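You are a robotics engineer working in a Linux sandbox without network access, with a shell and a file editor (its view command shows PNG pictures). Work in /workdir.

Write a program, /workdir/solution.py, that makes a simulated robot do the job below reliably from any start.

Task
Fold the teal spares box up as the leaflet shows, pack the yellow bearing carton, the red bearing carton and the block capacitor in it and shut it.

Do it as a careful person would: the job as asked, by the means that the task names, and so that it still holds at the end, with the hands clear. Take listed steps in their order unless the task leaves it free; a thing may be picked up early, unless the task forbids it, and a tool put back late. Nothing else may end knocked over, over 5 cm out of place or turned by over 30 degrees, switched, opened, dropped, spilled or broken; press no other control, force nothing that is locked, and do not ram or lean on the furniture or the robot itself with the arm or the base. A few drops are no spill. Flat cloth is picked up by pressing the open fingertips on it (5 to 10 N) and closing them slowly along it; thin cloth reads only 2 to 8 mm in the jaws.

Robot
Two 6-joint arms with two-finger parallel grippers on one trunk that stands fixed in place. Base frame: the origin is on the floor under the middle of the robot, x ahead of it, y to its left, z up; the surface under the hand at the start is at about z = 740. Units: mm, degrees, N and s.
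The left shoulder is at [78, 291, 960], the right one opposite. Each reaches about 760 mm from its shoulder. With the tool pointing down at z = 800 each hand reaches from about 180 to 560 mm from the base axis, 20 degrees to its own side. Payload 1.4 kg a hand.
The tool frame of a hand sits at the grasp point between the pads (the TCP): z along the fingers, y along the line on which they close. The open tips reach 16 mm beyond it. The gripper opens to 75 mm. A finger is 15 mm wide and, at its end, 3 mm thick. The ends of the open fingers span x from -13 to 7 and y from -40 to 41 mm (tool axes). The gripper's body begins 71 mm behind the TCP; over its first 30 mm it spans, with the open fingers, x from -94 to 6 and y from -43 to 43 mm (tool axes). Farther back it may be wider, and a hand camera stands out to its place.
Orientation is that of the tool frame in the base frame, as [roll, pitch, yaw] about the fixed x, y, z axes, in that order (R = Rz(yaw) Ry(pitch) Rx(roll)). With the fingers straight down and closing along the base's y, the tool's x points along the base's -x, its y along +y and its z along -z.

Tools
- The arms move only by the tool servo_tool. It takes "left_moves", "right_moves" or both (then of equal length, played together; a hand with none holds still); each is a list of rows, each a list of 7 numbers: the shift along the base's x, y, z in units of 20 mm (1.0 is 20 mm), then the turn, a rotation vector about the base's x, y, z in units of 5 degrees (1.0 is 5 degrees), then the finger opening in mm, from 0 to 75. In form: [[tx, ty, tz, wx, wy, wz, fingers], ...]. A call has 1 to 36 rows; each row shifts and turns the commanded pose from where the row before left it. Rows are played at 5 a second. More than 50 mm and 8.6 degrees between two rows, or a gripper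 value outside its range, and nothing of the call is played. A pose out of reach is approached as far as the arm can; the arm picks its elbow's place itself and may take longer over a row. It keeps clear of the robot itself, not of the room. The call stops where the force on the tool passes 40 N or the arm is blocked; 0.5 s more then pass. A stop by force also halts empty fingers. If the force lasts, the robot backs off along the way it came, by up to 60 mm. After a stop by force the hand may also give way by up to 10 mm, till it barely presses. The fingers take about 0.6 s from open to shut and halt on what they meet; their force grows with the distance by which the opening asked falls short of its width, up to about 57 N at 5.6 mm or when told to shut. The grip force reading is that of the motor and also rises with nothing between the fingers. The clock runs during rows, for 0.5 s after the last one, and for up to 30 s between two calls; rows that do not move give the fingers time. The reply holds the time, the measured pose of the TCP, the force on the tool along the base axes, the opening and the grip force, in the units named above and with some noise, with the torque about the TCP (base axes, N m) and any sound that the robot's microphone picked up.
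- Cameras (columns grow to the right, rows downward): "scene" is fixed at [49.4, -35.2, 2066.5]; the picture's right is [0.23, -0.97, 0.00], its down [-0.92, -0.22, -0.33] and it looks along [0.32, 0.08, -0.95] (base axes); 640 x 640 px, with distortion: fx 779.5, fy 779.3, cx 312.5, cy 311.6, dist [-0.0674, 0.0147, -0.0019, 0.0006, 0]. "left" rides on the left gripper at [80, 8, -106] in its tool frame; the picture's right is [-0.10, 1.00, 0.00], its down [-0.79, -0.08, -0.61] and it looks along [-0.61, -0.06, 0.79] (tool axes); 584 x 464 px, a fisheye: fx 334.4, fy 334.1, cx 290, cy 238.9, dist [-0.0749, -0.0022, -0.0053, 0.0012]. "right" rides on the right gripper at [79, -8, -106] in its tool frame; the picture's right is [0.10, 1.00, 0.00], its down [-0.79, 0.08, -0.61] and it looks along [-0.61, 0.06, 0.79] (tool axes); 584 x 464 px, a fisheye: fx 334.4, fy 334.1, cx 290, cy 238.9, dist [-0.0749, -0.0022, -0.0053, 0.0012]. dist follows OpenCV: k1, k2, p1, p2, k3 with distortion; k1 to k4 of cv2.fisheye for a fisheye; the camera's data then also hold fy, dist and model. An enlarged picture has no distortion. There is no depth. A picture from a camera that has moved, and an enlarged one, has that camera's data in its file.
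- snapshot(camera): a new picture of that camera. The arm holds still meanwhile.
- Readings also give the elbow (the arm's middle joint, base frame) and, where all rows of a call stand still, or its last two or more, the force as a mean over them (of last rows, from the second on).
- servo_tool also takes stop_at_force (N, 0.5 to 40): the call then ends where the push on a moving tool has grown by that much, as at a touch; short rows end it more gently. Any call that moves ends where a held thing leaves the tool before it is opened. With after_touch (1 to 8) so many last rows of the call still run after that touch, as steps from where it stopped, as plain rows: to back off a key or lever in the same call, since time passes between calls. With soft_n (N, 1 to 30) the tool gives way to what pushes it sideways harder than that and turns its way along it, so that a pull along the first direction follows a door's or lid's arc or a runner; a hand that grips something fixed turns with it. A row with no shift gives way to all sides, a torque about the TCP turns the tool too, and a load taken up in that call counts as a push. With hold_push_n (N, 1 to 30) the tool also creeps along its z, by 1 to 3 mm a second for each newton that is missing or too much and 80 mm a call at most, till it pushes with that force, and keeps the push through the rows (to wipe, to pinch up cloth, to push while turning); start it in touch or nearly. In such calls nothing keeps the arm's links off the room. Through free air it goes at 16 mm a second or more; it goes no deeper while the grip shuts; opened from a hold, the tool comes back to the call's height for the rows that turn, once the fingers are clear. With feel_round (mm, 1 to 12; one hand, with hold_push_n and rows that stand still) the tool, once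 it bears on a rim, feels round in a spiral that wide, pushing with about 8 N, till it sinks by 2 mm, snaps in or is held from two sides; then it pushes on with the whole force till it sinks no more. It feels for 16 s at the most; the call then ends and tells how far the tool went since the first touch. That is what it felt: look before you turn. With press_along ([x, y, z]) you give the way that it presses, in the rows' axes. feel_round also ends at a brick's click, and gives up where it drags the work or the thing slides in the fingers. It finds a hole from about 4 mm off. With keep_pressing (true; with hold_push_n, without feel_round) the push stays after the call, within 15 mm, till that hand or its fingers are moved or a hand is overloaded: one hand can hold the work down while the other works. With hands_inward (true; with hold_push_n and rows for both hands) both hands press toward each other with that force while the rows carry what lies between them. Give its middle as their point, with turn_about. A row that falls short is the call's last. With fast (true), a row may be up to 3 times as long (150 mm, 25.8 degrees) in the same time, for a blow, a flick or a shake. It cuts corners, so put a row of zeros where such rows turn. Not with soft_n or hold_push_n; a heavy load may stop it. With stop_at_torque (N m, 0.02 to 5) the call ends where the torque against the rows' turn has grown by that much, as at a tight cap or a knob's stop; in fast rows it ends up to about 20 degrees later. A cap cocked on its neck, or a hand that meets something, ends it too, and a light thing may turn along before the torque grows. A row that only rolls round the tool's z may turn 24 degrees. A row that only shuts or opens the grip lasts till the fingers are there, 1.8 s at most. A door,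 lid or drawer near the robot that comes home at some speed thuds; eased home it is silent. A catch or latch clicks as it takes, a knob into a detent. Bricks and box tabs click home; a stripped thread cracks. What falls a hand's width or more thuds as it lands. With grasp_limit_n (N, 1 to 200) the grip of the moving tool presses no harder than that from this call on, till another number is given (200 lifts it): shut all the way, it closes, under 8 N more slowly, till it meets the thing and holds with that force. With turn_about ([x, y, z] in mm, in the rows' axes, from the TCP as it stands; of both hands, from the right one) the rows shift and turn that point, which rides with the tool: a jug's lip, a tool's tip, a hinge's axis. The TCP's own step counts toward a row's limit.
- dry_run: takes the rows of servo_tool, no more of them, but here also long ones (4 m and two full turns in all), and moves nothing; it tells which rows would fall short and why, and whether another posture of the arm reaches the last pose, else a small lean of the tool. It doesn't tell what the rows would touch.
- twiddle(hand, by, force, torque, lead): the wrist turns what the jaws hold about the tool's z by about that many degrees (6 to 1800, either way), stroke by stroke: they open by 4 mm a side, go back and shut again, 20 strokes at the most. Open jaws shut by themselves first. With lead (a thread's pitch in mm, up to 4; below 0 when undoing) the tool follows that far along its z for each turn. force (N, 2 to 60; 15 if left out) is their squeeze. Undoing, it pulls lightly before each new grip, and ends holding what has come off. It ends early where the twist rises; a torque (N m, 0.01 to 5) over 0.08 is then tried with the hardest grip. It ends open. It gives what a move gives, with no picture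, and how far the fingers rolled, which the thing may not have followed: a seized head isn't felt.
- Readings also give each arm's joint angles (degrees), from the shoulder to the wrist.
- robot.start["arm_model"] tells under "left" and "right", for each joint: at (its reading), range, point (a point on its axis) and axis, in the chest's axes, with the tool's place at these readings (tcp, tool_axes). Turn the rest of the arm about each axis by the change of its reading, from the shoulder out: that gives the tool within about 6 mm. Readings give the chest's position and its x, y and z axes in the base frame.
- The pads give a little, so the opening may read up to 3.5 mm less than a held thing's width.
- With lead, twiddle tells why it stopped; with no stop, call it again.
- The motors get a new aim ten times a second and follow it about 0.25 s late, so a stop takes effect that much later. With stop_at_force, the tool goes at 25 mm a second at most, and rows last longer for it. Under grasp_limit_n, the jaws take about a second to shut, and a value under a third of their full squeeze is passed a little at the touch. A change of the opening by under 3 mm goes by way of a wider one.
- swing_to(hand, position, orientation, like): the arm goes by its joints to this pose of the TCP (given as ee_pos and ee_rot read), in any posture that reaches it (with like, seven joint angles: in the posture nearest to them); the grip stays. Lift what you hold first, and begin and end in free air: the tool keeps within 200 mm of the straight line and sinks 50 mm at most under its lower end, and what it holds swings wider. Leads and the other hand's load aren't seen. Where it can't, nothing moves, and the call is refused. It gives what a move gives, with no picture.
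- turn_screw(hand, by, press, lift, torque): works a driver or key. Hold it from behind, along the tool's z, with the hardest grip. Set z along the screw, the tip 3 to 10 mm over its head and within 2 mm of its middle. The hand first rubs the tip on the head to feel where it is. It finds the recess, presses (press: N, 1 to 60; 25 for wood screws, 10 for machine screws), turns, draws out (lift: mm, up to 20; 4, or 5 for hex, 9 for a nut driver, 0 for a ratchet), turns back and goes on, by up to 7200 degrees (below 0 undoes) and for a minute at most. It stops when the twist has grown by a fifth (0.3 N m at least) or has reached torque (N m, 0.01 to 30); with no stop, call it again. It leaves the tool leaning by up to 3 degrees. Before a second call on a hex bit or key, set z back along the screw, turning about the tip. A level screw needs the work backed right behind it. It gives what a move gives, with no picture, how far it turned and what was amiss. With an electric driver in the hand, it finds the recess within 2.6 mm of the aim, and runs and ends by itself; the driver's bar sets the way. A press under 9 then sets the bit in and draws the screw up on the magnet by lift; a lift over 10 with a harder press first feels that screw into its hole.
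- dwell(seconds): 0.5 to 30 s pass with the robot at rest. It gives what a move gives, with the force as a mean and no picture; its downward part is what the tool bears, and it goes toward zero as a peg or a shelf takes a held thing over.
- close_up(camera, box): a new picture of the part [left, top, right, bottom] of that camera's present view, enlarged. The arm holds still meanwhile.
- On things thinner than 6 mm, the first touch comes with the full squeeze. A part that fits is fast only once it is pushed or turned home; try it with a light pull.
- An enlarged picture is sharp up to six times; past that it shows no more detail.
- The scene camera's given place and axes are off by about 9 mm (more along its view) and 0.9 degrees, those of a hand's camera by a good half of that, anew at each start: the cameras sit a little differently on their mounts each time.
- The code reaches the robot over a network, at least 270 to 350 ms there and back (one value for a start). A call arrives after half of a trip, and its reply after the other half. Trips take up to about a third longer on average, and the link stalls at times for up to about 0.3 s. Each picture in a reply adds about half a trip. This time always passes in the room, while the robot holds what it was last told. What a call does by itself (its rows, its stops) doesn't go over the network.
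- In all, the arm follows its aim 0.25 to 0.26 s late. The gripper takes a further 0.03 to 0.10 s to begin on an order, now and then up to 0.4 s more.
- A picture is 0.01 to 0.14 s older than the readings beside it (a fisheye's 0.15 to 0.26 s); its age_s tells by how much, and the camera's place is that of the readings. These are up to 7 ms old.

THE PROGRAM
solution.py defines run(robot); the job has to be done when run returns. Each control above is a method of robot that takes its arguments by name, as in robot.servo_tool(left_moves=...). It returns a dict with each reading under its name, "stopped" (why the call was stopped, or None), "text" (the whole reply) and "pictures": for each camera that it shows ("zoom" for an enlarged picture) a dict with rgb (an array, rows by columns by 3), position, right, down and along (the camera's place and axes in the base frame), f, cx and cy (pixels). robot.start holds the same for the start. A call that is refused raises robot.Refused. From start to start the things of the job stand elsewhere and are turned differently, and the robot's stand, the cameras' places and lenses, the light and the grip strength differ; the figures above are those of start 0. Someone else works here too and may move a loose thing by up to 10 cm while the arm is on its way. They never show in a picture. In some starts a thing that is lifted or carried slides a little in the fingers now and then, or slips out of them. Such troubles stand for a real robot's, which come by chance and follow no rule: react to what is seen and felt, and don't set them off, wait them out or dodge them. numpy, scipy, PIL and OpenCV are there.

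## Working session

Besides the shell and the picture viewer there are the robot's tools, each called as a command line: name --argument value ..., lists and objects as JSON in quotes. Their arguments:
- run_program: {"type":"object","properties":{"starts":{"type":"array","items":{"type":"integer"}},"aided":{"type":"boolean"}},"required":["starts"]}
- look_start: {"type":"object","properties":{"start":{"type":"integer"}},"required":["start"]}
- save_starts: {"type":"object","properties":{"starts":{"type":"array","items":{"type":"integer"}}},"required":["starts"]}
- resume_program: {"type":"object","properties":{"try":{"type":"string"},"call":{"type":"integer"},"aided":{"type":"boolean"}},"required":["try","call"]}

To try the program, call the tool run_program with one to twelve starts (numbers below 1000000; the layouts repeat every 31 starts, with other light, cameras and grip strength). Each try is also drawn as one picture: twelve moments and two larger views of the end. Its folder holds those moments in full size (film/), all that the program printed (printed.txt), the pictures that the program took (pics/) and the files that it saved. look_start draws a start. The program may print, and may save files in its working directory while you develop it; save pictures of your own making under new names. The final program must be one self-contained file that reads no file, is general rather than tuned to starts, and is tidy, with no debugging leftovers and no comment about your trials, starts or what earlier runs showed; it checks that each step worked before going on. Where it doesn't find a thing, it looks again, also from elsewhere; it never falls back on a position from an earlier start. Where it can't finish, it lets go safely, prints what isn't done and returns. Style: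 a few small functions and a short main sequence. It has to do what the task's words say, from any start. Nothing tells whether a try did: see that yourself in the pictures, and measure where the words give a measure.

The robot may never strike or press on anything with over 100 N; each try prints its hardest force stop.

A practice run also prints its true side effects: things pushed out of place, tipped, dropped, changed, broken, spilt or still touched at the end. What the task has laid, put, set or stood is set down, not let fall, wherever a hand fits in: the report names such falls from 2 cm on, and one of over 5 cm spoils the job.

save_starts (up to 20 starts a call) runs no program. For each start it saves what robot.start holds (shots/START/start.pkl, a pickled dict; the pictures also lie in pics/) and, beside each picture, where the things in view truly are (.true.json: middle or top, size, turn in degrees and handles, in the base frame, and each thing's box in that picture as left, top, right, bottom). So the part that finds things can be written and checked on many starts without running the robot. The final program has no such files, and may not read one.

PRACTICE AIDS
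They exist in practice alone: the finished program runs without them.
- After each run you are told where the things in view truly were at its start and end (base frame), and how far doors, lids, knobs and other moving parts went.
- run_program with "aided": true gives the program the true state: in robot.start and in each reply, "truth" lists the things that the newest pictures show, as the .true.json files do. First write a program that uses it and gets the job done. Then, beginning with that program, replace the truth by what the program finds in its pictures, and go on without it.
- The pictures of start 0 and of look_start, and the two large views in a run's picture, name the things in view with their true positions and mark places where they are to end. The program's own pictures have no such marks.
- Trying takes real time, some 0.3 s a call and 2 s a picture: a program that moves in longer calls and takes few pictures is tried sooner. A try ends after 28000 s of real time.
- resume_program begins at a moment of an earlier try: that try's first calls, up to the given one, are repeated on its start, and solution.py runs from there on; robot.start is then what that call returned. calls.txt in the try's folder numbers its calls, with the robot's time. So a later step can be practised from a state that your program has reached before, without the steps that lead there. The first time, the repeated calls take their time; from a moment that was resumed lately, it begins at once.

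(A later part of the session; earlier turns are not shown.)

run_program --starts '[13,44,75]' --aided true

```text
start 13: the program ran to its end; ended at 28 s after 21 calls; force stops 0; side effects: none; picture: runs/013_start13/film.png
truly, at the start (base frame, mm): teal spares box middle [425.0, -50.0, 741.0], turned -100.0 degrees; bearing carton middle [650.0, 260.0, 748.0], turned -152.0 degrees; teal spares box inside top [426.0, -50.0, 743.0], turned -100.0 degrees; bearing carton middle [395.0, 227.0, 748.0], turned -174.0 degrees; block capacitor middle [459.0, -247.0, 750.0], turned -63.0 degrees; teal spares box right front ear middle [311.0, -132.0, 741.0], turned to -0.0 degrees (shut 90.0, open 0.0); teal spares box right side middle [407.0, -149.0, 741.0], turned to -0.0 degrees (shut 90.0, open 0.0); teal spares box front wall middle [330.0, -33.0, 741.0], turned to -0.0 degrees (shut 90.0, open 0.0); teal spares box wall top middle [303.0, -28.0, 741.0], turned to -0.0 degrees (shut 90.0, open 0.0); teal spares box inner wall middle [277.0, -24.0, 741.0], turned to 0.0 degrees (shut 90.0, open 0.0); teal spares box left front ear middle [346.0, 66.0, 741.0], turned to -0.0 degrees (shut 90.0, open 0.0); teal spares box right back ear middle [501.0, -165.0, 741.0], turned to 0.0 degrees (shut 90.0, open 0.0); teal spares box left side middle [442.0, 50.0, 741.0], turned to -0.0 degrees (shut 90.0, open 0.0); teal spares box back wall middle [519.0, -66.0, 741.0], turned to -0.0 degrees (shut 90.0, open 0.0); teal spares box left back ear middle [536.0, 33.0, 741.0], turned to 0.0 degrees (shut 90.0, open 0.0); teal spares box right lid wing middle [595.0, -171.0, 741.0], turned to 0.0 degrees (shut 90.0, open 0.0)
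truly, at the end (base frame, mm): teal spares box middle [424.0, -53.0, 742.0], turned -100.0 degrees; bearing carton middle [650.0, 260.0, 748.0], turned -152.0 degrees; teal spares box inside top [426.0, -54.0, 743.0], turned -100.0 degrees; bearing carton middle [395.0, 227.0, 748.0], turned -174.0 degrees; block capacitor middle [459.0, -247.0, 750.0], turned -63.0 degrees; teal spares box right side middle [408.0, -152.0, 745.0], turned to 9.1 degrees (shut 90.0, open 0.0); teal spares box right front ear middle [312.0, -136.0, 745.0], turned to -0.0 degrees (shut 90.0, open 0.0); teal spares box right back ear middle [502.0, -168.0, 745.0], turned to 0.1 degrees (shut 90.0, open 0.0); teal spares box front wall middle [330.0, -37.0, 742.0], turned to 0.4 degrees (shut 90.0, open 0.0); teal spares box back wall middle [519.0, -69.0, 742.0], turned to -0.0 degrees (shut 90.0, open 0.0); teal spares box wall top middle [303.0, -33.0, 742.0], turned to -0.0 degrees (shut 90.0, open 0.0); teal spares box inner wall middle [276.0, -28.0, 742.0], turned to -0.0 degrees (shut 90.0, open 0.0); teal spares box right lid wing middle [596.0, -174.0, 742.0], turned to 0.0 degrees (shut 90.0, open 0.0); teal spares box left side middle [441.0, 46.0, 742.0], turned to 0.0 degrees (shut 90.0, open 0.0); teal spares box lid middle [608.0, -84.0, 742.0], turned to -0.0 degrees (shut 90.0, open 0.0); teal spares box left front ear middle [345.0, 62.0, 742.0], turned to 0.2 degrees (shut 90.0, open 0.0)
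truly, parts that move: teal spares box right front ear turns from 90 (shut) to 0 (open) degrees: -0 at the start, -0 to -0 on the way, -0 at the end; teal spares box right side turns from 90 (shut) to 0 (open) degrees: -0 at the start, -0 to 33 on the way, 9.1 at the end; teal spares box front wall turns from 90 (shut) to 0 (open) degrees: -0 at the start, -0 to 0.4 on the way, 0.4 at the end; teal spares box wall top turns from 90 (shut) to 0 (open) degrees: -0 at the start, -0 to -0 on the way, -0 at the end; teal spares box inner wall turns from 90 (shut) to 0 (open) degrees: 0 at the start, 0 to 0 on the way, -0 at the end; teal spares box left front ear turns from 90 (shut) to 0 (open) degrees: -0 at the start, -0 to 0.2 on the way, 0.2 at the end; teal spares box right back ear turns from 90 (shut) to 0 (open) degrees: 0 at the start, 0 to 0.1 on the way, 0.1 at the end; teal spares box left side turns from 90 (shut) to 0 (open) degrees: -0 at the start, -0 to -0 on the way, 0 at the end
STOP None stopped in row 1 (right hand): the held thing left the tool; the commanded pose is now the measured one

start 44: the program ran to its end; ended at 29 s after 20 calls; force stops 0; side effects: none; picture: runs/013_start44/film.png
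truly, at the start (base frame, mm): teal spares box middle [425.0, -49.0, 741.0], turned -100.0 degrees; bearing carton middle [650.0, 261.0, 748.0], turned -152.0 degrees; teal spares box inside top [426.0, -50.0, 743.0], turned -100.0 degrees; bearing carton middle [395.0, 227.0, 748.0], turned -174.0 degrees; block capacitor middle [459.0, -247.0, 750.0], turned -63.0 degrees; teal spares box right front ear middle [311.0, -132.0, 741.0], turned to -0.0 degrees (shut 90.0, open 0.0); teal spares box front wall middle [330.0, -33.0, 741.0], turned to -0.0 degrees (shut 90.0, open 0.0); teal spares box wall top middle [303.0, -28.0, 741.0], turned to -0.0 degrees (shut 90.0, open 0.0); teal spares box inner wall middle [277.0, -24.0, 741.0], turned to 0.0 degrees (shut 90.0, open 0.0); teal spares box right side middle [407.0, -149.0, 741.0], turned to -0.0 degrees (shut 90.0, open 0.0); teal spares box left front ear middle [346.0, 66.0, 741.0], turned to -0.0 degrees (shut 90.0, open 0.0); teal spares box left side middle [442.0, 50.0, 741.0], turned to -0.0 degrees (shut 90.0, open 0.0); teal spares box right back ear middle [501.0, -165.0, 741.0], turned to 0.0 degrees (shut 90.0, open 0.0); teal spares box back wall middle [519.0, -66.0, 741.0], turned to -0.0 degrees (shut 90.0, open 0.0); teal spares box left back ear middle [536.0, 33.0, 741.0], turned to 0.0 degrees (shut 90.0, open 0.0); teal spares box right lid wing middle [596.0, -171.0, 741.0], turned to 0.0 degrees (shut 90.0, open 0.0)
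truly, at the end (base frame, mm): teal spares box middle [427.0, -50.0, 742.0], turned -100.0 degrees; bearing carton middle [650.0, 261.0, 748.0], turned -152.0 degrees; teal spares box inside top [428.0, -50.0, 743.0], turned -100.0 degrees; bearing carton middle [395.0, 227.0, 748.0], turned -174.0 degrees; block capacitor middle [459.0, -247.0, 750.0], turned -63.0 degrees; teal spares box right front ear middle [316.0, -133.0, 752.0], turned to 20.3 degrees (shut 90.0, open 0.0); teal spares box right side middle [410.0, -149.0, 742.0], turned to -0.0 degrees (shut 90.0, open 0.0); teal spares box front wall middle [332.0, -34.0, 742.0], turned to 0.2 degrees (shut 90.0, open 0.0); teal spares box wall top middle [305.0, -29.0, 742.0], turned to -0.0 degrees (shut 90.0, open 0.0); teal spares box inner wall middle [278.0, -25.0, 742.0], turned to -0.0 degrees (shut 90.0, open 0.0); teal spares box right back ear middle [504.0, -164.0, 742.0], turned to 0.0 degrees (shut 90.0, open 0.0); teal spares box back wall middle [521.0, -66.0, 742.0], turned to -0.0 degrees (shut 90.0, open 0.0); teal spares box left front ear middle [347.0, 66.0, 742.0], turned to 0.1 degrees (shut 90.0, open 0.0); teal spares box left side middle [443.0, 50.0, 742.0], turned to -0.0 degrees (shut 90.0, open 0.0); teal spares box left back ear middle [537.0, 34.0, 742.0], turned to 0.0 degrees (shut 90.0, open 0.0); teal spares box right lid wing middle [598.0, -170.0, 742.0], turned to 0.0 degrees (shut 90.0, open 0.0)
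truly, parts that move: teal spares box right front ear turns from 90 (shut) to 0 (open) degrees: -0 at the start, -0 to 47.6 on the way, 20.3 at the end; teal spares box front wall turns from 90 (shut) to 0 (open) degrees: -0 at the start, -0 to 0.2 on the way, 0.2 at the end; teal spares box wall top turns from 90 (shut) to 0 (open) degrees: -0 at the start, -0 to -0 on the way, -0 at the end; teal spares box inner wall turns from 90 (shut) to 0 (open) degrees: 0 at the start, 0 to 0 on the way, -0 at the end; teal spares box right side turns from 90 (shut) to 0 (open) degrees: -0 at the start, -0.1 to -0 on the way, -0 at the end; teal spares box left front ear turns from 90 (shut) to 0 (open) degrees: -0 at the start, -0 to 0.1 on the way, 0.1 at the end; teal spares box left side turns from 90 (shut) to 0 (open) degrees: -0 at the start, -0 to -0 on the way, -0 at the end; teal spares box right back ear turns from 90 (shut) to 0 (open) degrees: 0 at the start, 0 to 0 on the way, 0 at the end

start 75: the program ran to its end; ended at 24 s after 17 calls; force stops 1, the hardest at 40 N; side effects: none; picture: runs/013_start75/film.png
truly, at the start (base frame, mm): teal spares box middle [425.0, -50.0, 741.0], turned -100.0 degrees; bearing carton middle [650.0, 260.0, 748.0], turned -152.0 degrees; teal spares box inside top [426.0, -50.0, 743.0], turned -100.0 degrees; bearing carton middle [395.0, 227.0, 748.0], turned -174.0 degrees; block capacitor middle [459.0, -247.0, 750.0], turned -63.0 degrees; teal spares box right front ear middle [311.0, -132.0, 741.0], turned to -0.0 degrees (shut 90.0, open 0.0); teal spares box front wall middle [330.0, -33.0, 741.0], turned to -0.0 degrees (shut 90.0, open 0.0); teal spares box wall top middle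 [303.0, -28.0, 741.0], turned to -0.0 degrees (shut 90.0, open 0.0); teal spares box inner wall middle [277.0, -24.0, 741.0], turned to 0.0 degrees (shut 90.0, open 0.0); teal spares box right side middle [407.0, -149.0, 741.0], turned to -0.0 degrees (shut 90.0, open 0.0); teal spares box left front ear middle [346.0, 66.0, 741.0], turned to -0.0 degrees (shut 90.0, open 0.0); teal spares box left side middle [442.0, 50.0, 741.0], turned to -0.0 degrees (shut 90.0, open 0.0); teal spares box right back ear middle [501.0, -165.0, 741.0], turned to 0.0 degrees (shut 90.0, open 0.0); teal spares box back wall middle [519.0, -66.0, 741.0], turned to -0.0 degrees (shut 90.0, open 0.0); teal spares box left back ear middle [536.0, 33.0, 741.0], turned to 0.0 degrees (shut 90.0, open 0.0); teal spares box right lid wing middle [595.0, -171.0, 741.0], turned to 0.0 degrees (shut 90.0, open 0.0)
truly, at the end (base frame, mm): teal spares box middle [431.0, -48.0, 741.0], turned -99.0 degrees; bearing carton middle [650.0, 260.0, 748.0], turned -152.0 degrees; teal spares box inside top [433.0, -48.0, 743.0], turned -99.0 degrees; bearing carton middle [395.0, 227.0, 748.0], turned -174.0 degrees; block capacitor middle [459.0, -247.0, 750.0], turned -63.0 degrees; teal spares box right side middle [416.0, -147.0, 742.0], turned to 0.2 degrees (shut 90.0, open 0.0); teal spares box right back ear middle [510.0, -162.0, 742.0], turned to 0.1 degrees (shut 90.0, open 0.0); teal spares box back wall middle [526.0, -62.0, 742.0], turned to 0.0 degrees (shut 90.0, open 0.0); teal spares box right front ear middle [319.0, -132.0, 742.0], turned to 0.0 degrees (shut 90.0, open 0.0); teal spares box front wall middle [337.0, -33.0, 742.0], turned to 0.2 degrees (shut 90.0, open 0.0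); teal spares box wall top middle [310.0, -29.0, 742.0], turned to 0.0 degrees (shut 90.0, open 0.0); teal spares box left side middle [447.0, 52.0, 742.0], turned to 0.1 degrees (shut 90.0, open 0.0); teal spares box right lid wing middle [604.0, -166.0, 742.0], turned to 0.1 degrees (shut 90.0, open 0.0); teal spares box left back ear middle [541.0, 37.0, 742.0], turned to 0.2 degrees (shut 90.0, open 0.0); teal spares box lid middle [615.0, -76.0, 742.0], turned to -0.0 degrees (shut 90.0, open 0.0); teal spares box inner wall middle [283.0, -24.0, 742.0], turned to 0.0 degrees (shut 90.0, open 0.0)
truly, parts that move: teal spares box right front ear turns from 90 (shut) to 0 (open) degrees: -0 at the start, -0 to -0 on the way, 0 at the end; teal spares box front wall turns from 90 (shut) to 0 (open) degrees: -0 at the start, -0 to 0.2 on the way, 0.2 at the end; teal spares box wall top turns from 90 (shut) to 0 (open) degrees: -0 at the start, -0 to -0 on the way, 0 at the end; teal spares box inner wall turns from 90 (shut) to 0 (open) degrees: 0 at the start, 0 to 0 on the way, 0 at the end; teal spares box right side turns from 90 (shut) to 0 (open) degrees: -0 at the start, -0 to 0.5 on the way, 0.2 at the end; teal spares box left front ear turns from 90 (shut) to 0 (open) degrees: -0 at the start, -0 to 0.1 on the way, 0.1 at the end; teal spares box left side turns from 90 (shut) to 0 (open) degrees: -0 at the start, -0 to 0.1 on the way, 0.1 at the end; teal spares box right back ear turns from 90 (shut) to 0 (open) degrees: 0 at the start, 0 to 0.1 on the way, 0.1 at the end
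STOP None stopped in row 2 (right hand): the force on the tool passed its limit at 40 N (the readings are from after the stop); the commanded pose is now the measured one
```

```bash
cd /workdir; for R in runs/013*; do echo $R; cat $R/out.txt | cut -c1-170; done
```

```text
runs/013_start13
mount right [-4.3 -1.1  7.3  0.2  0.  -0.3]
corr right 132 0.1 [-1.5  1.4 -1.8] [ 1.5 -6.4  0.5]
corr right 148 0.08 [-1.1  1.8 -1.6] [-1.2 -2.6  1.9]
10 shut A r [ -3.3 -65.   -0.1] lean [ 1. -1.] F [ -0.   1. -28.] w 63.1 box [-0.3 -1.6  1. ] y-0 t0  
11 rot4 A r [ -4.8 -63.6  -0.2] lean [1. 1.] F [ -0.   0. -30.] w 62.4 box [-0.3 -1.6  1. ] y-0 t0 rs=4  
   B [  -4.5 -125.9    1.4] grip 14.8
12 rot8 A r [ -4.3 -62.9   0.1] lean [1. 5.] F [ -0.   0. -30.] w 62.3 box [-0.3 -1.6  1. ] y-0 t0 rs=9  
   B [  -4.1 -125.     5.7] grip 15.5
13 rot12 A r [ -4.2 -62.2   0.1] lean [1. 9.] F [ -0.   0. -29.] w 61.9 box [-0.3 -1.6  1. ] y-0 t0 rs=15  
   B [  -3.9 -123.3   10. ] grip 15.9
14 rot16 A r [ -4.1 -61.7   0.6] lean [ 1. 13.] F [  0.  -0. -29.] w 61.3 box [-0.3 -1.6  1. ] y-0 t0 rs=20  
   B [  -3.8 -121.5   14.2] grip 13.8
15 rot20 A r [ -3.7 -66.3   0.7] lean [ 1. 18.] F [ -0.  -0. -28.] w 56.8 box [-0.3 -1.6  1. ] y-0 t0 rs=26  
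   B [  -3.4 -120.3   18.3] grip 9.1
16 rot30 A r [ -5.3 -73.1   0.4] lean [ 2. 29.] F [  0.   1. -26.] w 46.5 box [ 0.5 -0.4  1. ] y-0 t0 rs=33  
   B [  -4.7 -113.7   23. ] grip 5.6
17 rot40 A r [-14.4 -93.7   8.7] lean [ 4. 33.] F [ -4.  -2. -29.] w 30.2 box [-0.8 -4.7  2. ] y-0 t0 rs=9  stopped in row 1 (right hand): the held thing left the tool; t
   B [ -12.8 -119.2   24.9] grip 0.0
20 open r [  -6.6 -124.2   94. ] lean [ 2. 35.] F [ -2.   1. -11.] w 75.0 box [ 0.  -3.5  2. ] y-0 t0 rs=9  
21 off r [  -3.9 -124.1  107. ] lean [ 2. 34.] F [-4.  4.  3.] w 75.0 box [ 0.  -3.5  2. ] y-0 t0 rs=9  
runs/013_start44
mount right [-0.4  1.5  7.3 -0.1  0.1  0.1]
corr right 139 0.11 [-0.9  1.1 -1.5] [ 0.6 -5.1  0.5]
corr right 154 0.14 [-1.1  1.8 -1.7] [ 0.8 -8.7  0.5]
10 shut A r [ -65.9 -102.4    0.6] lean [-1.  0.] F [  1.  -0. -25.] w 67.4 box [-1.7  0.2  2. ] y-0 t0  
11 rot5 A r [ -65.3 -102.4    0.4] lean [3. 1.] F [  1.  -0. -26.] w 67.1 box [-1.7  0.2  2. ] y-0 t0 rfe=5  
   B [-132.3 -102.5    4.5] grip 15.2
12 rot10 A r [ -65.  -102.7    0.2] lean [8. 1.] F [  0.  -0. -25.] w 66.4 box [-1.7  0.2  2. ] y-0 t0 rfe=11  
   B [-130.7 -102.8    9.8] grip 13.0
13 rot15 A r [ -64.  -103.5   -0.2] lean [13.  1.] F [ -0.  -0. -24.] w 66.4 box [-1.7  0.2  2. ] y-0 t0 rfe=17  
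   B [-128.7 -103.6   15. ] grip 11.0
14 rot20 A r [ -73.2 -104.     0.1] lean [20.  1.] F [  0.  -0. -22.] w 56.5 box [-1.7  0.2  2. ] y-0 t0 rfe=22  
   B [-126.4 -103.7   19.1] grip 5.2
15 rot30 A r [ -71.8 -105.7   -1.3] lean [30.  1.] F [  1.  -0. -21.] w 55.8 box [-1.7  0.2  2. ] y-0 t0 rfe=32  
   B [-120.1 -105.4   26.5] grip 13.0
16 rot45 A r [ -71.4 -107.5   -2.8] lean [45.  2.] F [  2.   0. -20.] w 55.1 box [-1.7  0.2  2. ] y-0 t0 rfe=48  
   B [-110.3 -107.2   36.2] grip 10.8
19 open r [ -88.7 -100.6   30.2] lean [43. -0.] F [ 1. -0.  0.] w 74.9 box [ 2.5 -0.1  2. ] y-0 t0 rfe=20  
20 off r [-85.7 -99.3  62.4] lean [42. -1.] F [ 4. -0. 11.] w 74.9 box [ 2.5 -0.1  2. ] y-0 t0 rfe=20  
runs/013_start75
mount right [ 5.7  3.9 -1.8 -0.4  0.1  0.5]
corr right 118 0.08 [-0.9  2.1 -1.5] [ 0.5 -4.9  0.6]
corr right 172 0.11 [-0.3  2.5 -1.5] [-0.4 -3.3  1.2]
10 shut A r [ -5.8 -64.3  -1.8] lean [ 1. -2.] F [ -0.   0. -32.] w 63.6 box [-0.5 -0.6  1. ] y-0 t0  
11 rot10 A r [ -4.3 -56.2   4.9] lean [2. 1.] F [ -1.   3. -45.] w 71.0 box [ 0.5 -0.4  1. ] y-0 t0  stopped in row 2 (right hand): the force on the tool passed its limit
   B [  -4.3 -127.2    6.5] grip 1.9
12 rot20 A r [ -1.2 -63.9   4. ] lean [1. 9.] F [ -1.  -2. -40.] w 41.6 box [ 0.8 -2.4  1. ] y1 t0  
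   B [  -1.2 -105.    10.5] grip 0.1
13 rot30 A r [  6.  -55.7   2.6] lean [ 0. 15.] F [ -1.  -5. -33.] w 0.0 box [5.2 1.5 1. ] y1 t0  
   B [  6.  -55.7   2.6] grip 8.6
16 open r [ 28.6 -57.   74.9] lean [-3. 14.] F [  1.  -6. -19.] w 75.0 box [6.1 2.6 1. ] y1 t0  
17 off r [ 30.9 -57.7 140.5] lean [-3. 14.] F [  3.  -3. -16.] w 75.0 box [6.1 2.6 1. ] y1 t0  
```

```bash
cd /workdir && ls && cat dev.py kin.py
```

```text
__pycache__
dev.py
kin.py
mont.py
pics
runs
shots
solution.py
start0
tmp
vis.py
import numpy as np, cv2, pickle
from scipy.spatial.transform import Rotation as Rot
np.set_printoptions(precision=1,suppress=True,linewidth=200)
def rv(v): return Rot.from_rotvec(np.radians(v)).as_matrix()
def logR(R): return np.degrees(Rot.from_matrix(R).as_rotvec())
def eul(e): return Rot.from_euler('xyz',e,degrees=True).as_matrix()
DOWN=np.diag([-1.,1,-1])
def down(yaw=0): return rv([0,0,yaw])@DOWN
class Dev:
    def __init__(s,robot):
        s.robot=robot; s.r=robot.start; s.log=[]
        s.cmd={h:s.meas(h) for h in('left','right')}
        s.w={h:min(75,s.r[h+'_width']) for h in('left','right')}
    def meas(s,h): return np.array(s.r[h+'_ee_pos']),eul(s.r[h+'_ee_rot'])
    def note(s,r,tag=None):
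        s.r=dict(s.r,**r)
        s.log.append(dict({k:v for k,v in r.items() if k not in('text','pictures')},cmd=dict(s.cmd),tag=tag,pics={c:{k:v for k,v in p.items() if k!='rgb'} for c,p in r['pictures'].items()}))
        return r
    def go(s,tag=None,step=25,turn=6,n=None,hold=0,**kw):
        t={h:kw.pop(h) for h in('left','right') if h in kw}
        d={}
        for h,(p,R,w) in t.items():
            p0,R0=s.cmd[h]
            p=p0 if p is None else np.array(p,float); R=R0 if R is None else R
            if w is not None: s.w[h]=w
            d[h]=(p-p0,logR(R@R0.T)); s.cmd[h]=(p,R)
        if n is None: n=int(max(1,max(max(np.ceil(np.linalg.norm(a)/step),np.ceil(np.linalg.norm(b)/turn)) for a,b in d.values())))
        left=n
        while left>0:
            k=min(left,36-hold); left-=k
            rows={h+'_moves':[[*map(float,a/n/20),*map(float,b/n/5),float(s.w[h])]]*k+[[0,0,0,0,0,0,float(s.w[h])]]*(hold if not left else 0) for h,(a,b) in d.items()}
            r=s.note(s.robot.servo_tool(**rows,**kw),tag)
            if r['stopped']: print('STOP',tag,r['stopped']); break
        return r
    def show(s,h,tag=''):
        p,R=s.meas(h)
        print(tag,h[0],'t',s.r['time'],'p',p,'e',p-s.cmd[h][0],'er',logR(R@s.cmd[h][1].T),'F',np.array(s.r[h+'_ft_force']),'w',s.r[h+'_width'])
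    def snap(s,c,tag=None): return s.note(s.robot.snapshot(camera=c),tag)['pictures'][c]
    def zoom(s,c,box,tag=None): return s.note(s.robot.close_up(camera=c,box=[int(b) for b in box]),tag)['pictures']['zoom']
    def save(s): pickle.dump(s.log,open('log.pkl','wb'))
def project(cam,P):
    q=np.asarray(P,float)-cam['position']
    x,y,z=q@cam['right'],q@cam['down'],q@cam['along']
    if cam.get('model')=='fisheye':
        r=np.hypot(x,y)+1e-9; t=np.arctan2(r,z); k=cam['dist']; t2=t*t
        g=t*(1+t2*(k[0]+t2*(k[1]+t2*(k[2]+t2*k[3]))))/r; a,b=x*g,y*g
    else:
        a,b=x/z,y/z
        if 'dist' in cam:
            k1,k2,p1,p2,k3=cam['dist']; r2=a*a+b*b; g=1+r2*(k1+r2*(k2+r2*k3))
            a,b=a*g+2*p1*a*b+p2*(r2+2*a*a),b*g+p1*(r2+2*b*b)+2*p2*a*b
    return np.stack([cam['cx']+cam['f']*a,cam['cy']+cam.get('fy',cam['f'])*b],-1)
from dev import *
J6=[0,1,3,4,5,6]
def rod(a,deg):
    t=np.radians(deg); K=np.array([[0,-a[2],a[1]],[a[2],0,-a[0]],[-a[1],a[0],0]]); return np.eye(3)+np.sin(t)*K+(1-np.cos(t))*K@K
class Kin:
    def __init__(s,start,h):
        m=start['arm_model'][h]; s.at=np.array(m['at'])[J6]; s.pt=np.array(m['point'])[J6]+[0,0,960]; s.ax=np.array(m['axis'])[J6]; s.ax/=np.linalg.norm(s.ax,axis=1)[:,None]
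        s.R0=Rot.from_matrix(np.array(m['tool_axes']).T).as_matrix(); s.p0=np.array(m['tcp'])+[0,0,960]; s.rng=np.array(m['range'])[J6]
    def fk(s,q):
        R=np.eye(3);t=np.zeros(3);P=[];A=[]
        for j in range(6):
            P.append(R@s.pt[j]+t);A.append(R@s.ax[j])
            r=rod(s.ax[j],q[j]-s.at[j]); t=t+R@(s.pt[j]-r@s.pt[j]); R=R@r
        return R@s.p0+t,R@s.R0,np.array(P),np.array(A)
    def jac(s,q,pt=(0,0,0)):
        p,R,P,A=s.fk(q); return np.vstack([np.cross(A,p+R@np.array(pt,float)-P).T*np.pi/180,A.T])
    def ik(s,p,R,q):
        q=np.array(q,float)
        for _ in range(40):
            p1,R1,P,A=s.fk(q); e=np.r_[p-p1,logR(R@R1.T)]
            if np.abs(e).max()<.01: break
            J=np.vstack([np.cross(A,p1-P).T*np.pi/180,A.T]); d=np.linalg.solve(J.T@J+1e-3*np.eye(6),J.T@e); q+=d*min(1,20/np.abs(d).max())
        return q
```

```bash
cd /workdir && cat vis.py && cat solution.py && cat mont.py
```

```text
from dev import *
from scipy.optimize import least_squares
from scipy.ndimage import map_coordinates
HALF=np.array([(-173,0),(-173,23),(-175.7,25),(-175.7,59),(-173,61),(-173,70.7),(-126.5,73.5),(-119.6,73.7),(-119.6,79.4),(-127.8,79.4),(-127.8,112.3),(-108,122.7),(-68.2,122.7),(-68.2,124.5),(68.2,124.5),(68.2,122.7),(104.5,122.7),(123.3,112.3),(123.3,79.6),(119.7,76.5),(119.7,72),(126,72),(127.5,79),(133,87),(146,98),(170,111.7),(231,111.7),(245,72),(252.7,72),(252.7,66.5),(293,55.5),(293,0)])
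OUT=np.vstack([HALF,HALF[::-1][1:-1]*[1,-1]])
def tealness(rgb):
    f=rgb.astype('f4'); return (f[...,1]+f[...,2]-2*f[...,0])/(f.sum(-1)+30)
def samples(poly,step=4,minlen=12):
    P=[];N=[];I=[]
    for i in range(len(poly)):
        a,b=poly[i],poly[(i+1)%len(poly)]; L=np.linalg.norm(b-a)
        if L<minlen: continue
        t=(b-a)/L
        for s in np.arange(3,L-2.9,step): P.append(a+t*s);N.append([-t[1],t[0]]);I.append(i)
    return np.array(P),np.array(N),np.array(I)
def moved(cam,R,t):
    c=dict(cam); c['position']=R@cam['position']+t
    for k in('right','down','along'): c[k]=R@cam[k]
    return c
def edges(cam,rgb,P,N,rad):
    a=project(cam,P); T=np.cross(N,[0,0,1.]); t=project(cam,P+T)-a; t/=np.linalg.norm(t,axis=1)[:,None]
    n=np.stack([-t[:,1],t[:,0]],1); n*=np.sign(((project(cam,P+N)-a)*n).sum(1))[:,None]
    s=np.arange(-rad-4,rad+4.01,.5); q=a[:,None]+s[None,:,None]*n[:,None]
    f=rgb.astype('f4'); lin=f[...,1]+f[...,2]-2*f[...,0]
    g=lambda im:map_coordinates(im,[q[...,1],q[...,0]],order=1,cval=np.nan)
    L=g(lin); Tn=g(tealness(rgb))
    k=4; d=L[:,:-2*k]-L[:,2*k:]
    ok=(Tn[:,:-2*k]>.2)&(Tn[:,2*k:]<.12)
    d=np.where(ok,d,0); d=np.nan_to_num(d)
    j=np.clip(d.argmax(1),4,d.shape[1]-5)+k; r=np.arange(len(P))
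    W=L[r[:,None],j[:,None]+np.arange(-7,8)]; Tw=Tn[r[:,None],j[:,None]+np.arange(-7,8)]
    hi=W[:,:2].mean(1); lo=W[:,-2:].mean(1)
    e=s[j]+(((W-lo[:,None])/(hi-lo+1e-6)[:,None]).sum(1)-7.5)*.5
    good=(d.max(1)>15)&(Tw[:,-1]<-.04)&(Tw[:,0]>.2)&np.isfinite(e)
    return a+np.nan_to_num(e)[:,None]*n,n,good
def fit_cam(cam,rgb,P,N,rads=(30,15,6,3)):
    for rad in rads:
        q,n,g=edges(cam,rgb,P,N,rad)
        def mk(x): R=rv(x[:3]); return moved(cam,R,cam['position']-R@cam['position']+x[3:])
        def res(x): return np.r_[((project(mk(x),P[g])-q[g])*n[g]).sum(1),x[:3]*.05,x[3:]*(.2 if rad>10 else .02)]
        o=least_squares(res,np.zeros(6),loss='soft_l1' if rad>10 else 'cauchy',f_scale=max(.5,rad/6)); cam=mk(o.x)
    r=o.fun[:-6]
    return cam,g,r,q,n
def loadpic(path):
    import json
    c=json.load(open(path+'.json')); c={k:(np.array(v) if isinstance(v,list) else v) for k,v in c.items()}
    c['rgb']=cv2.imread(path+'.png')[:,:,::-1]; return c
def place(P2,c,yaw,z=742.7):
    return np.c_[P2,np.zeros(len(P2))]@rv([0,0,yaw]).T+[c[0],c[1],z]
class Exp(Dev):
    """experiments in the box frame with the true box pose"""
    def __init__(s,robot,c,yaw):
        super().__init__(robot); s.setbox(c,yaw); s.C={h:(np.eye(3),np.zeros(3)) for h in s.cmd}; s.out=open('out.txt','w')
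    def setbox(s,c,yaw): s.c=np.array([c[0],c[1],740.]); s.yaw=yaw; s.B=rv([0,0,yaw])
    def correct(s,h):
        cam=s.snap(h,'corr'); p,R=s.meas(h); x=s.M[h]; Q=R@rv(x[3:])@R.T; cam=moved(cam,Q,cam['position']-Q@cam['position']+R@x[:3]); P2,N2,I=samples(OUT); P=place(P2,s.c,s.yaw); N=place(N2,(0,0),s.yaw,0)
        c2,g,r,q,n=fit_cam(moved(cam,*s.C[h]),cam['rgb'],P,N,(40,30,15,6,3,3))
        A=lambda c:Rot.from_matrix(np.stack([c['right'],c['down'],c['along']],1)).as_matrix()
        dR=A(c2)@A(cam).T; s.C[h]=(dR,c2['position']-dR@cam['position'])
        s.say('corr',h,g.sum(),np.median(abs(r)).round(2),logR(dR),dR@s.meas(h)[0]+s.C[h][1]-s.meas(h)[0])
    def calm(s,h):
        if not hasattr(s,'M'): s.M={}
        s.M[h]=mount(s.zoom(h,[130,95,460,390]),*s.meas(h)); s.say('mount',h,s.M[h])
    def say(s,*a): print(*a,file=s.out,flush=True)
    def tgt(s,h,p,R,w,pt=(0,0,16)):
        Rw=s.B@R; pw=s.c+s.B@np.array(p,float)-Rw@np.array(pt,float); dR,dt=s.C[h]
        return dR.T@(pw-dt),dR.T@Rw,w
    def at(s,h,pt=(0,0,16)):
        p,R=s.meas(h); dR,dt=s.C[h]; return s.B.T@(dR@(p+R@np.array(pt,float))+dt-s.c)
    def ang(s):
        o=''
        for t in s.r.get('truth',[]):
            n=t['name'][16:]
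            if t['name']=='teal spares box': o=f"box {s.B.T@(np.array(t['centre'])-s.c)} y{t['yaw']+90-s.yaw:.0f} t{t['tilt']} "+o
            if 'now' in t and abs(t['now'])>1: o+=f"{''.join(w[0] for w in n.split()) if ' ' in n else n}={t['now']:.0f} "
        return o
    def st(s,h,tag,pt=(0,0,16)):
        s.say(f"{len(s.log)} {tag} {h[0]} at",s.at(h,pt),'e',s.B.T@(s.meas(h)[0]-s.cmd[h][0]),'F',s.B.T@s.r[h+'_ft_force'],s.ang(),s.r['stopped'] or '')
    def path(s,h,pts,tag=None,**kw):
        rows=[]
        for p,R,w in pts:
            p0,R0=s.cmd[h]; d=p-p0; a=logR(R@R0.T); n=int(max(1,np.ceil(np.linalg.norm(d)/45),np.ceil(np.linalg.norm(a)/8.4)))
            rows+=[[*map(float,d/n/20),*map(float,a/n/5),float(w)]]*n; s.cmd[h]=(p,R); s.w[h]=w
        for k in range(0,len(rows),36):
            r=s.note(s.robot.servo_tool(**{h+'_moves':rows[k:k+36]},**kw),tag)
            if r['stopped']: s.say('STOP',r['stopped']); break
    def film(s,p=(0,0,20),r=200):
        sc=s.robot.start['pictures']['scene']; q=s.c+s.B@np.array(p,float); c=project(sc,q); k=r*sc['f']/np.linalg.norm(q-sc['position'])
        s.zoom('scene',np.clip([c[0]-k,c[1]-k,c[0]+k,c[1]+k],0,639))
def rays(cam,uv):
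    uv=np.asarray(uv,float); a=(uv[...,0]-cam['cx'])/cam['f']; b=(uv[...,1]-cam['cy'])/cam.get('fy',cam['f'])
    if cam.get('model')=='fisheye':
        d=np.hypot(a,b)+1e-9; t=d.copy(); k=cam['dist']
        for _ in range(8): t2=t*t; t=d/(1+t2*(k[0]+t2*(k[1]+t2*(k[2]+t2*k[3]))))
        v=np.stack([a/d*np.sin(t),b/d*np.sin(t),np.cos(t)],-1)
    else:
        v=np.stack([a,b,a*0+1],-1); v/=np.linalg.norm(v,axis=-1,keepdims=True)
    return v@np.stack([cam['right'],cam['down'],cam['along']])
def find_tip(cam,P):
    """apex of the grey finger near the projection of P"""
    k=cam['f']/334; c=project(cam,P); r=45*k; z=2/k
    M=np.array([[1/z,0,c[0]-r],[0,1/z,c[1]-r]]); n=180
    im=cv2.warpAffine(cv2.GaussianBlur(cam['rgb'].astype('f4'),(0,0),.7),M,(n,n),flags=cv2.INTER_CUBIC|cv2.WARP_INVERSE_MAP,borderMode=cv2.BORDER_REPLICATE)
    chroma=im.max(-1)-im.min(-1); sat=chroma/(im.max(-1)+15)
    m=cv2.morphologyEx((sat<.2).astype('u1'),cv2.MORPH_OPEN,np.ones((3,3),'u1'))
    _,lab,st,_=cv2.connectedComponentsWithStats(m); ids=[i for i in range(1,len(st)) if st[i,1]+st[i,3]==n]
    if not ids: return None
    m=lab==max(ids,key=lambda i:st[i,4]); y=np.argmax(m.any(1)); x=int(np.nonzero(m[y])[0].mean())
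    if y<14 or y>n-25 or not 14<x<n-14 or m[y+12].sum()>30: return None
    bg=np.median(im[y-12:y-7,x-6:x+7],(0,1)); fg=np.median(im[y+8:y+14][m[y+8:y+14]],0)
    ax=(bg-bg.mean()); ax/=ax@(bg-fg)
    a=cv2.resize((im[y-8:y+12,x-12:x+13]-fg)@ax,None,fx=4,fy=4,interpolation=cv2.INTER_CUBIC)<.5
    y1=np.argmax(a.sum(1)>=24); xs=np.nonzero(a[y1:y1+24])[1]
    if not len(xs): return None
    return M@[x-12+(xs.mean()+.5)/4-.5,y-8+y1/4-.5,1]
TIP=np.array([[5.3,-38.9,15.7],[5.3,38.9,15.7]])
def mount(cam,p,R):
    tips=[find_tip(cam,p+R@t) for t in TIP]
    if any(t is None for t in tips): return None
    d=rays(cam,np.array(tips))@R; o=R.T@(cam['position']-p)
    def res(x): return np.r_[np.cross(d@rv(x[3:]).T,TIP-o-x[:3]).ravel()/.15,x[:3]/5,x[3:]/.4]
    return least_squares(res,np.zeros(6)).x
import os,re
def variant():
    return int(re.search(r'start(\d+)',os.getcwd()).group(1))//31
def toolR(d,tilt,cam):
    """fingers close along d (box frame), top leans toward +d by tilt, camera side toward cam"""
    d=np.array([d[0],d[1],0.]); x=np.cross(d,[0,0,1]); x*=np.sign(x[:2]@np.array(cam,float)); z=np.array([0,0,-1.])
    return rv(np.cross([0,0,1],d)*tilt)@np.stack([x,np.cross(z,x),z],1)
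from kin import *
KP=np.array([80,80,80,12,12,12.])
class Exp2(Exp):
    def __init__(s,robot,c,yaw):
        super().__init__(robot,c,yaw); s.K={h:Kin(robot.start,h) for h in s.cmd}
    def q(s,h): return np.array(s.r[h+'_joint angles'])[J6]
    def tgt(s,h,p,R,w,pt=(0,0,16),F=None,fp=None):
        p,R,w=super().tgt(h,p,R,w,pt)
        if F is not None:
            K=s.K[h]; q=K.ik(p,R,s.q(h)); tau=K.jac(q,pt if fp is None else fp)[:3].T@(s.B@np.array(F,float))*180/np.pi/1000
            p,R=K.fk(q+np.degrees(tau/KP))[:2]
        return p,R,w
    def rot(s,h): return s.B.T@s.C[h][0]@s.meas(h)[1]
    def force(s,h,pt=(0,0,16)):
        K=s.K[h]; q=K.ik(*s.meas(h),s.q(h)); tau=np.radians(K.ik(*s.cmd[h],q)-q)*KP; W=1/np.array([.5,1.2,1.5,.2,.12,.08])
        return s.B.T@np.linalg.lstsq(K.jac(q,pt)[:3].T*.18/np.pi*W[:,None],tau*W,rcond=None)[0]
    def st(s,h,tag,pt=(0,0,16)):
        z=s.rot(h)[:,2]
        s.say(f"{len(s.log)} {tag} {h[0]}",s.at(h,pt),'lean',np.degrees(np.arctan2(-z[:2],-z[2])).round(),'F',s.force(h,pt).round(),'w',s.r[h+'_width'],s.ang(),s.r['stopped'] or '')
    def calib(s,hands=('left','right')):
        for h in hands:
            sg=1 if h=='left' else -1; o='right' if sg>0 else 'left'
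            s.go(**{h:s.tgt(h,(-30,0,50),down(0),75),o:([320,-sg*230,930],down(),75)},hold=2,step=45,turn=8); s.calm(h); s.correct(h)
        s.go(**{h:s.tgt(h,(-30,sg*100,90),down(0),75)},step=45)
import sys,time; sys.path.insert(0,'/workdir')
from vis import *
def pinch(D,h,H,d,Lp,cam,a,Fz,grip,angs):
    T=D.tgt; w=min(75,Lp+a+5); d3=np.array([*d,0.]); H3=np.array([*H,1.35]); ax=np.cross(d3,[0,0,1])
    R=toolR(d,2.4,cam); sg=np.sign(R[:,1]@d3); 
    A=lambda w:(0,-sg*w/2,16); B=lambda w:(0,sg*w/2,16)
    pA=H3-a*d3+[0,0,1.35]
    D.go(**{h:T(h,pA+[0,0,40],R,w,A(w))},step=45,turn=8,hold=1); D.correct(h)
    D.go(**{h:T(h,pA+[0,0,4],R,w,A(w))}); D.go(**{h:T(h,pA,R,w,A(w),(0,0,-10),(0,0,16))},n=3)
    w=Lp+a
    D.go(**{h:T(h,pA,R,0,A(w),(0,0,-10),(0,0,16))},n=2,hold=3,grasp_limit_n=5); w=D.r[h+'_width']
    D.go(**{h:T(h,pA,R,0,A(w),(0,0,-Fz))},n=4); D.st(h,'shut A',A(w))
    for t in angs:
        Rt=toolR(d,2.4-t,cam)
        D.go(**{h:T(h,pA,Rt,0,A(w),(0,0,-Fz))},turn=3,grasp_limit_n=grip); w=D.r[h+'_width']; D.st(h,f'rot{t} A',A(w)); D.say('   B',D.at(h,B(w)),'grip',D.r[h+'_finger_force'])
        if w<20: break
    D.snap(h)
    D.go(**{h:T(h,pA+[0,0,3],Rt,w,A(w))},n=3); D.go(**{h:T(h,pA+[0,0,3],Rt,75,A(75))},n=3); D.st(h,'open'); D.go(**{h:T(h,pA+[0,0,70],Rt,75,A(75))}); D.st(h,'off')
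def run(robot):
    c,yaw=pickle.load(open('/workdir/tmp/boxposes.pkl','rb'))[13]
    D=Exp2(robot,c,yaw); V=variant(); D.calib(['right'])
    if V==0: pinch(D,'right',(0,-76.5),(0,-1),48,(-1,0),18,28,18,(4,8,12,16,20,30,40))
    if V==1: pinch(D,'right',(-68.2,-101),(-1,0),59.5,(0,-1),10,24,15,(5,10,15,20,30,45))
    if V==2: pinch(D,'right',(0,-76.5),(0,-1),48,(-1,0),18,32,26,(10,20,30,40))
    D.save()
#!/usr/bin/env python3
import cv2,sys,numpy as np,os
# usage: mont.py cols width [-g gain] files...
a=sys.argv[1:]; cols=int(a[0]); W=int(a[1]); a=a[2:]; g=1
if a[0]=='-g': g=float(a[1]); a=a[2:]
ims=[]
for f in a:
    i=cv2.imread(f); i=cv2.resize(i,(W,int(W*i.shape[0]/i.shape[1])),interpolation=cv2.INTER_AREA)
    if g!=1: i=(255*(i/255.)**(1/g)).astype('u1')
    cv2.putText(i,os.path.basename(f)[:-4],(3,14),0,0.5,(0,255,255),1,cv2.LINE_AA); ims.append(i)
H=max(i.shape[0] for i in ims)
ims=[cv2.copyMakeBorder(i,0,H-i.shape[0],0,0,0) for i in ims]
while len(ims)%cols: ims.append(ims[0]*0)
cv2.imwrite('/workdir/tmp/a.png',np.vstack([np.hstack(ims[k:k+cols]) for k in range(0,len(ims),cols)]))
```

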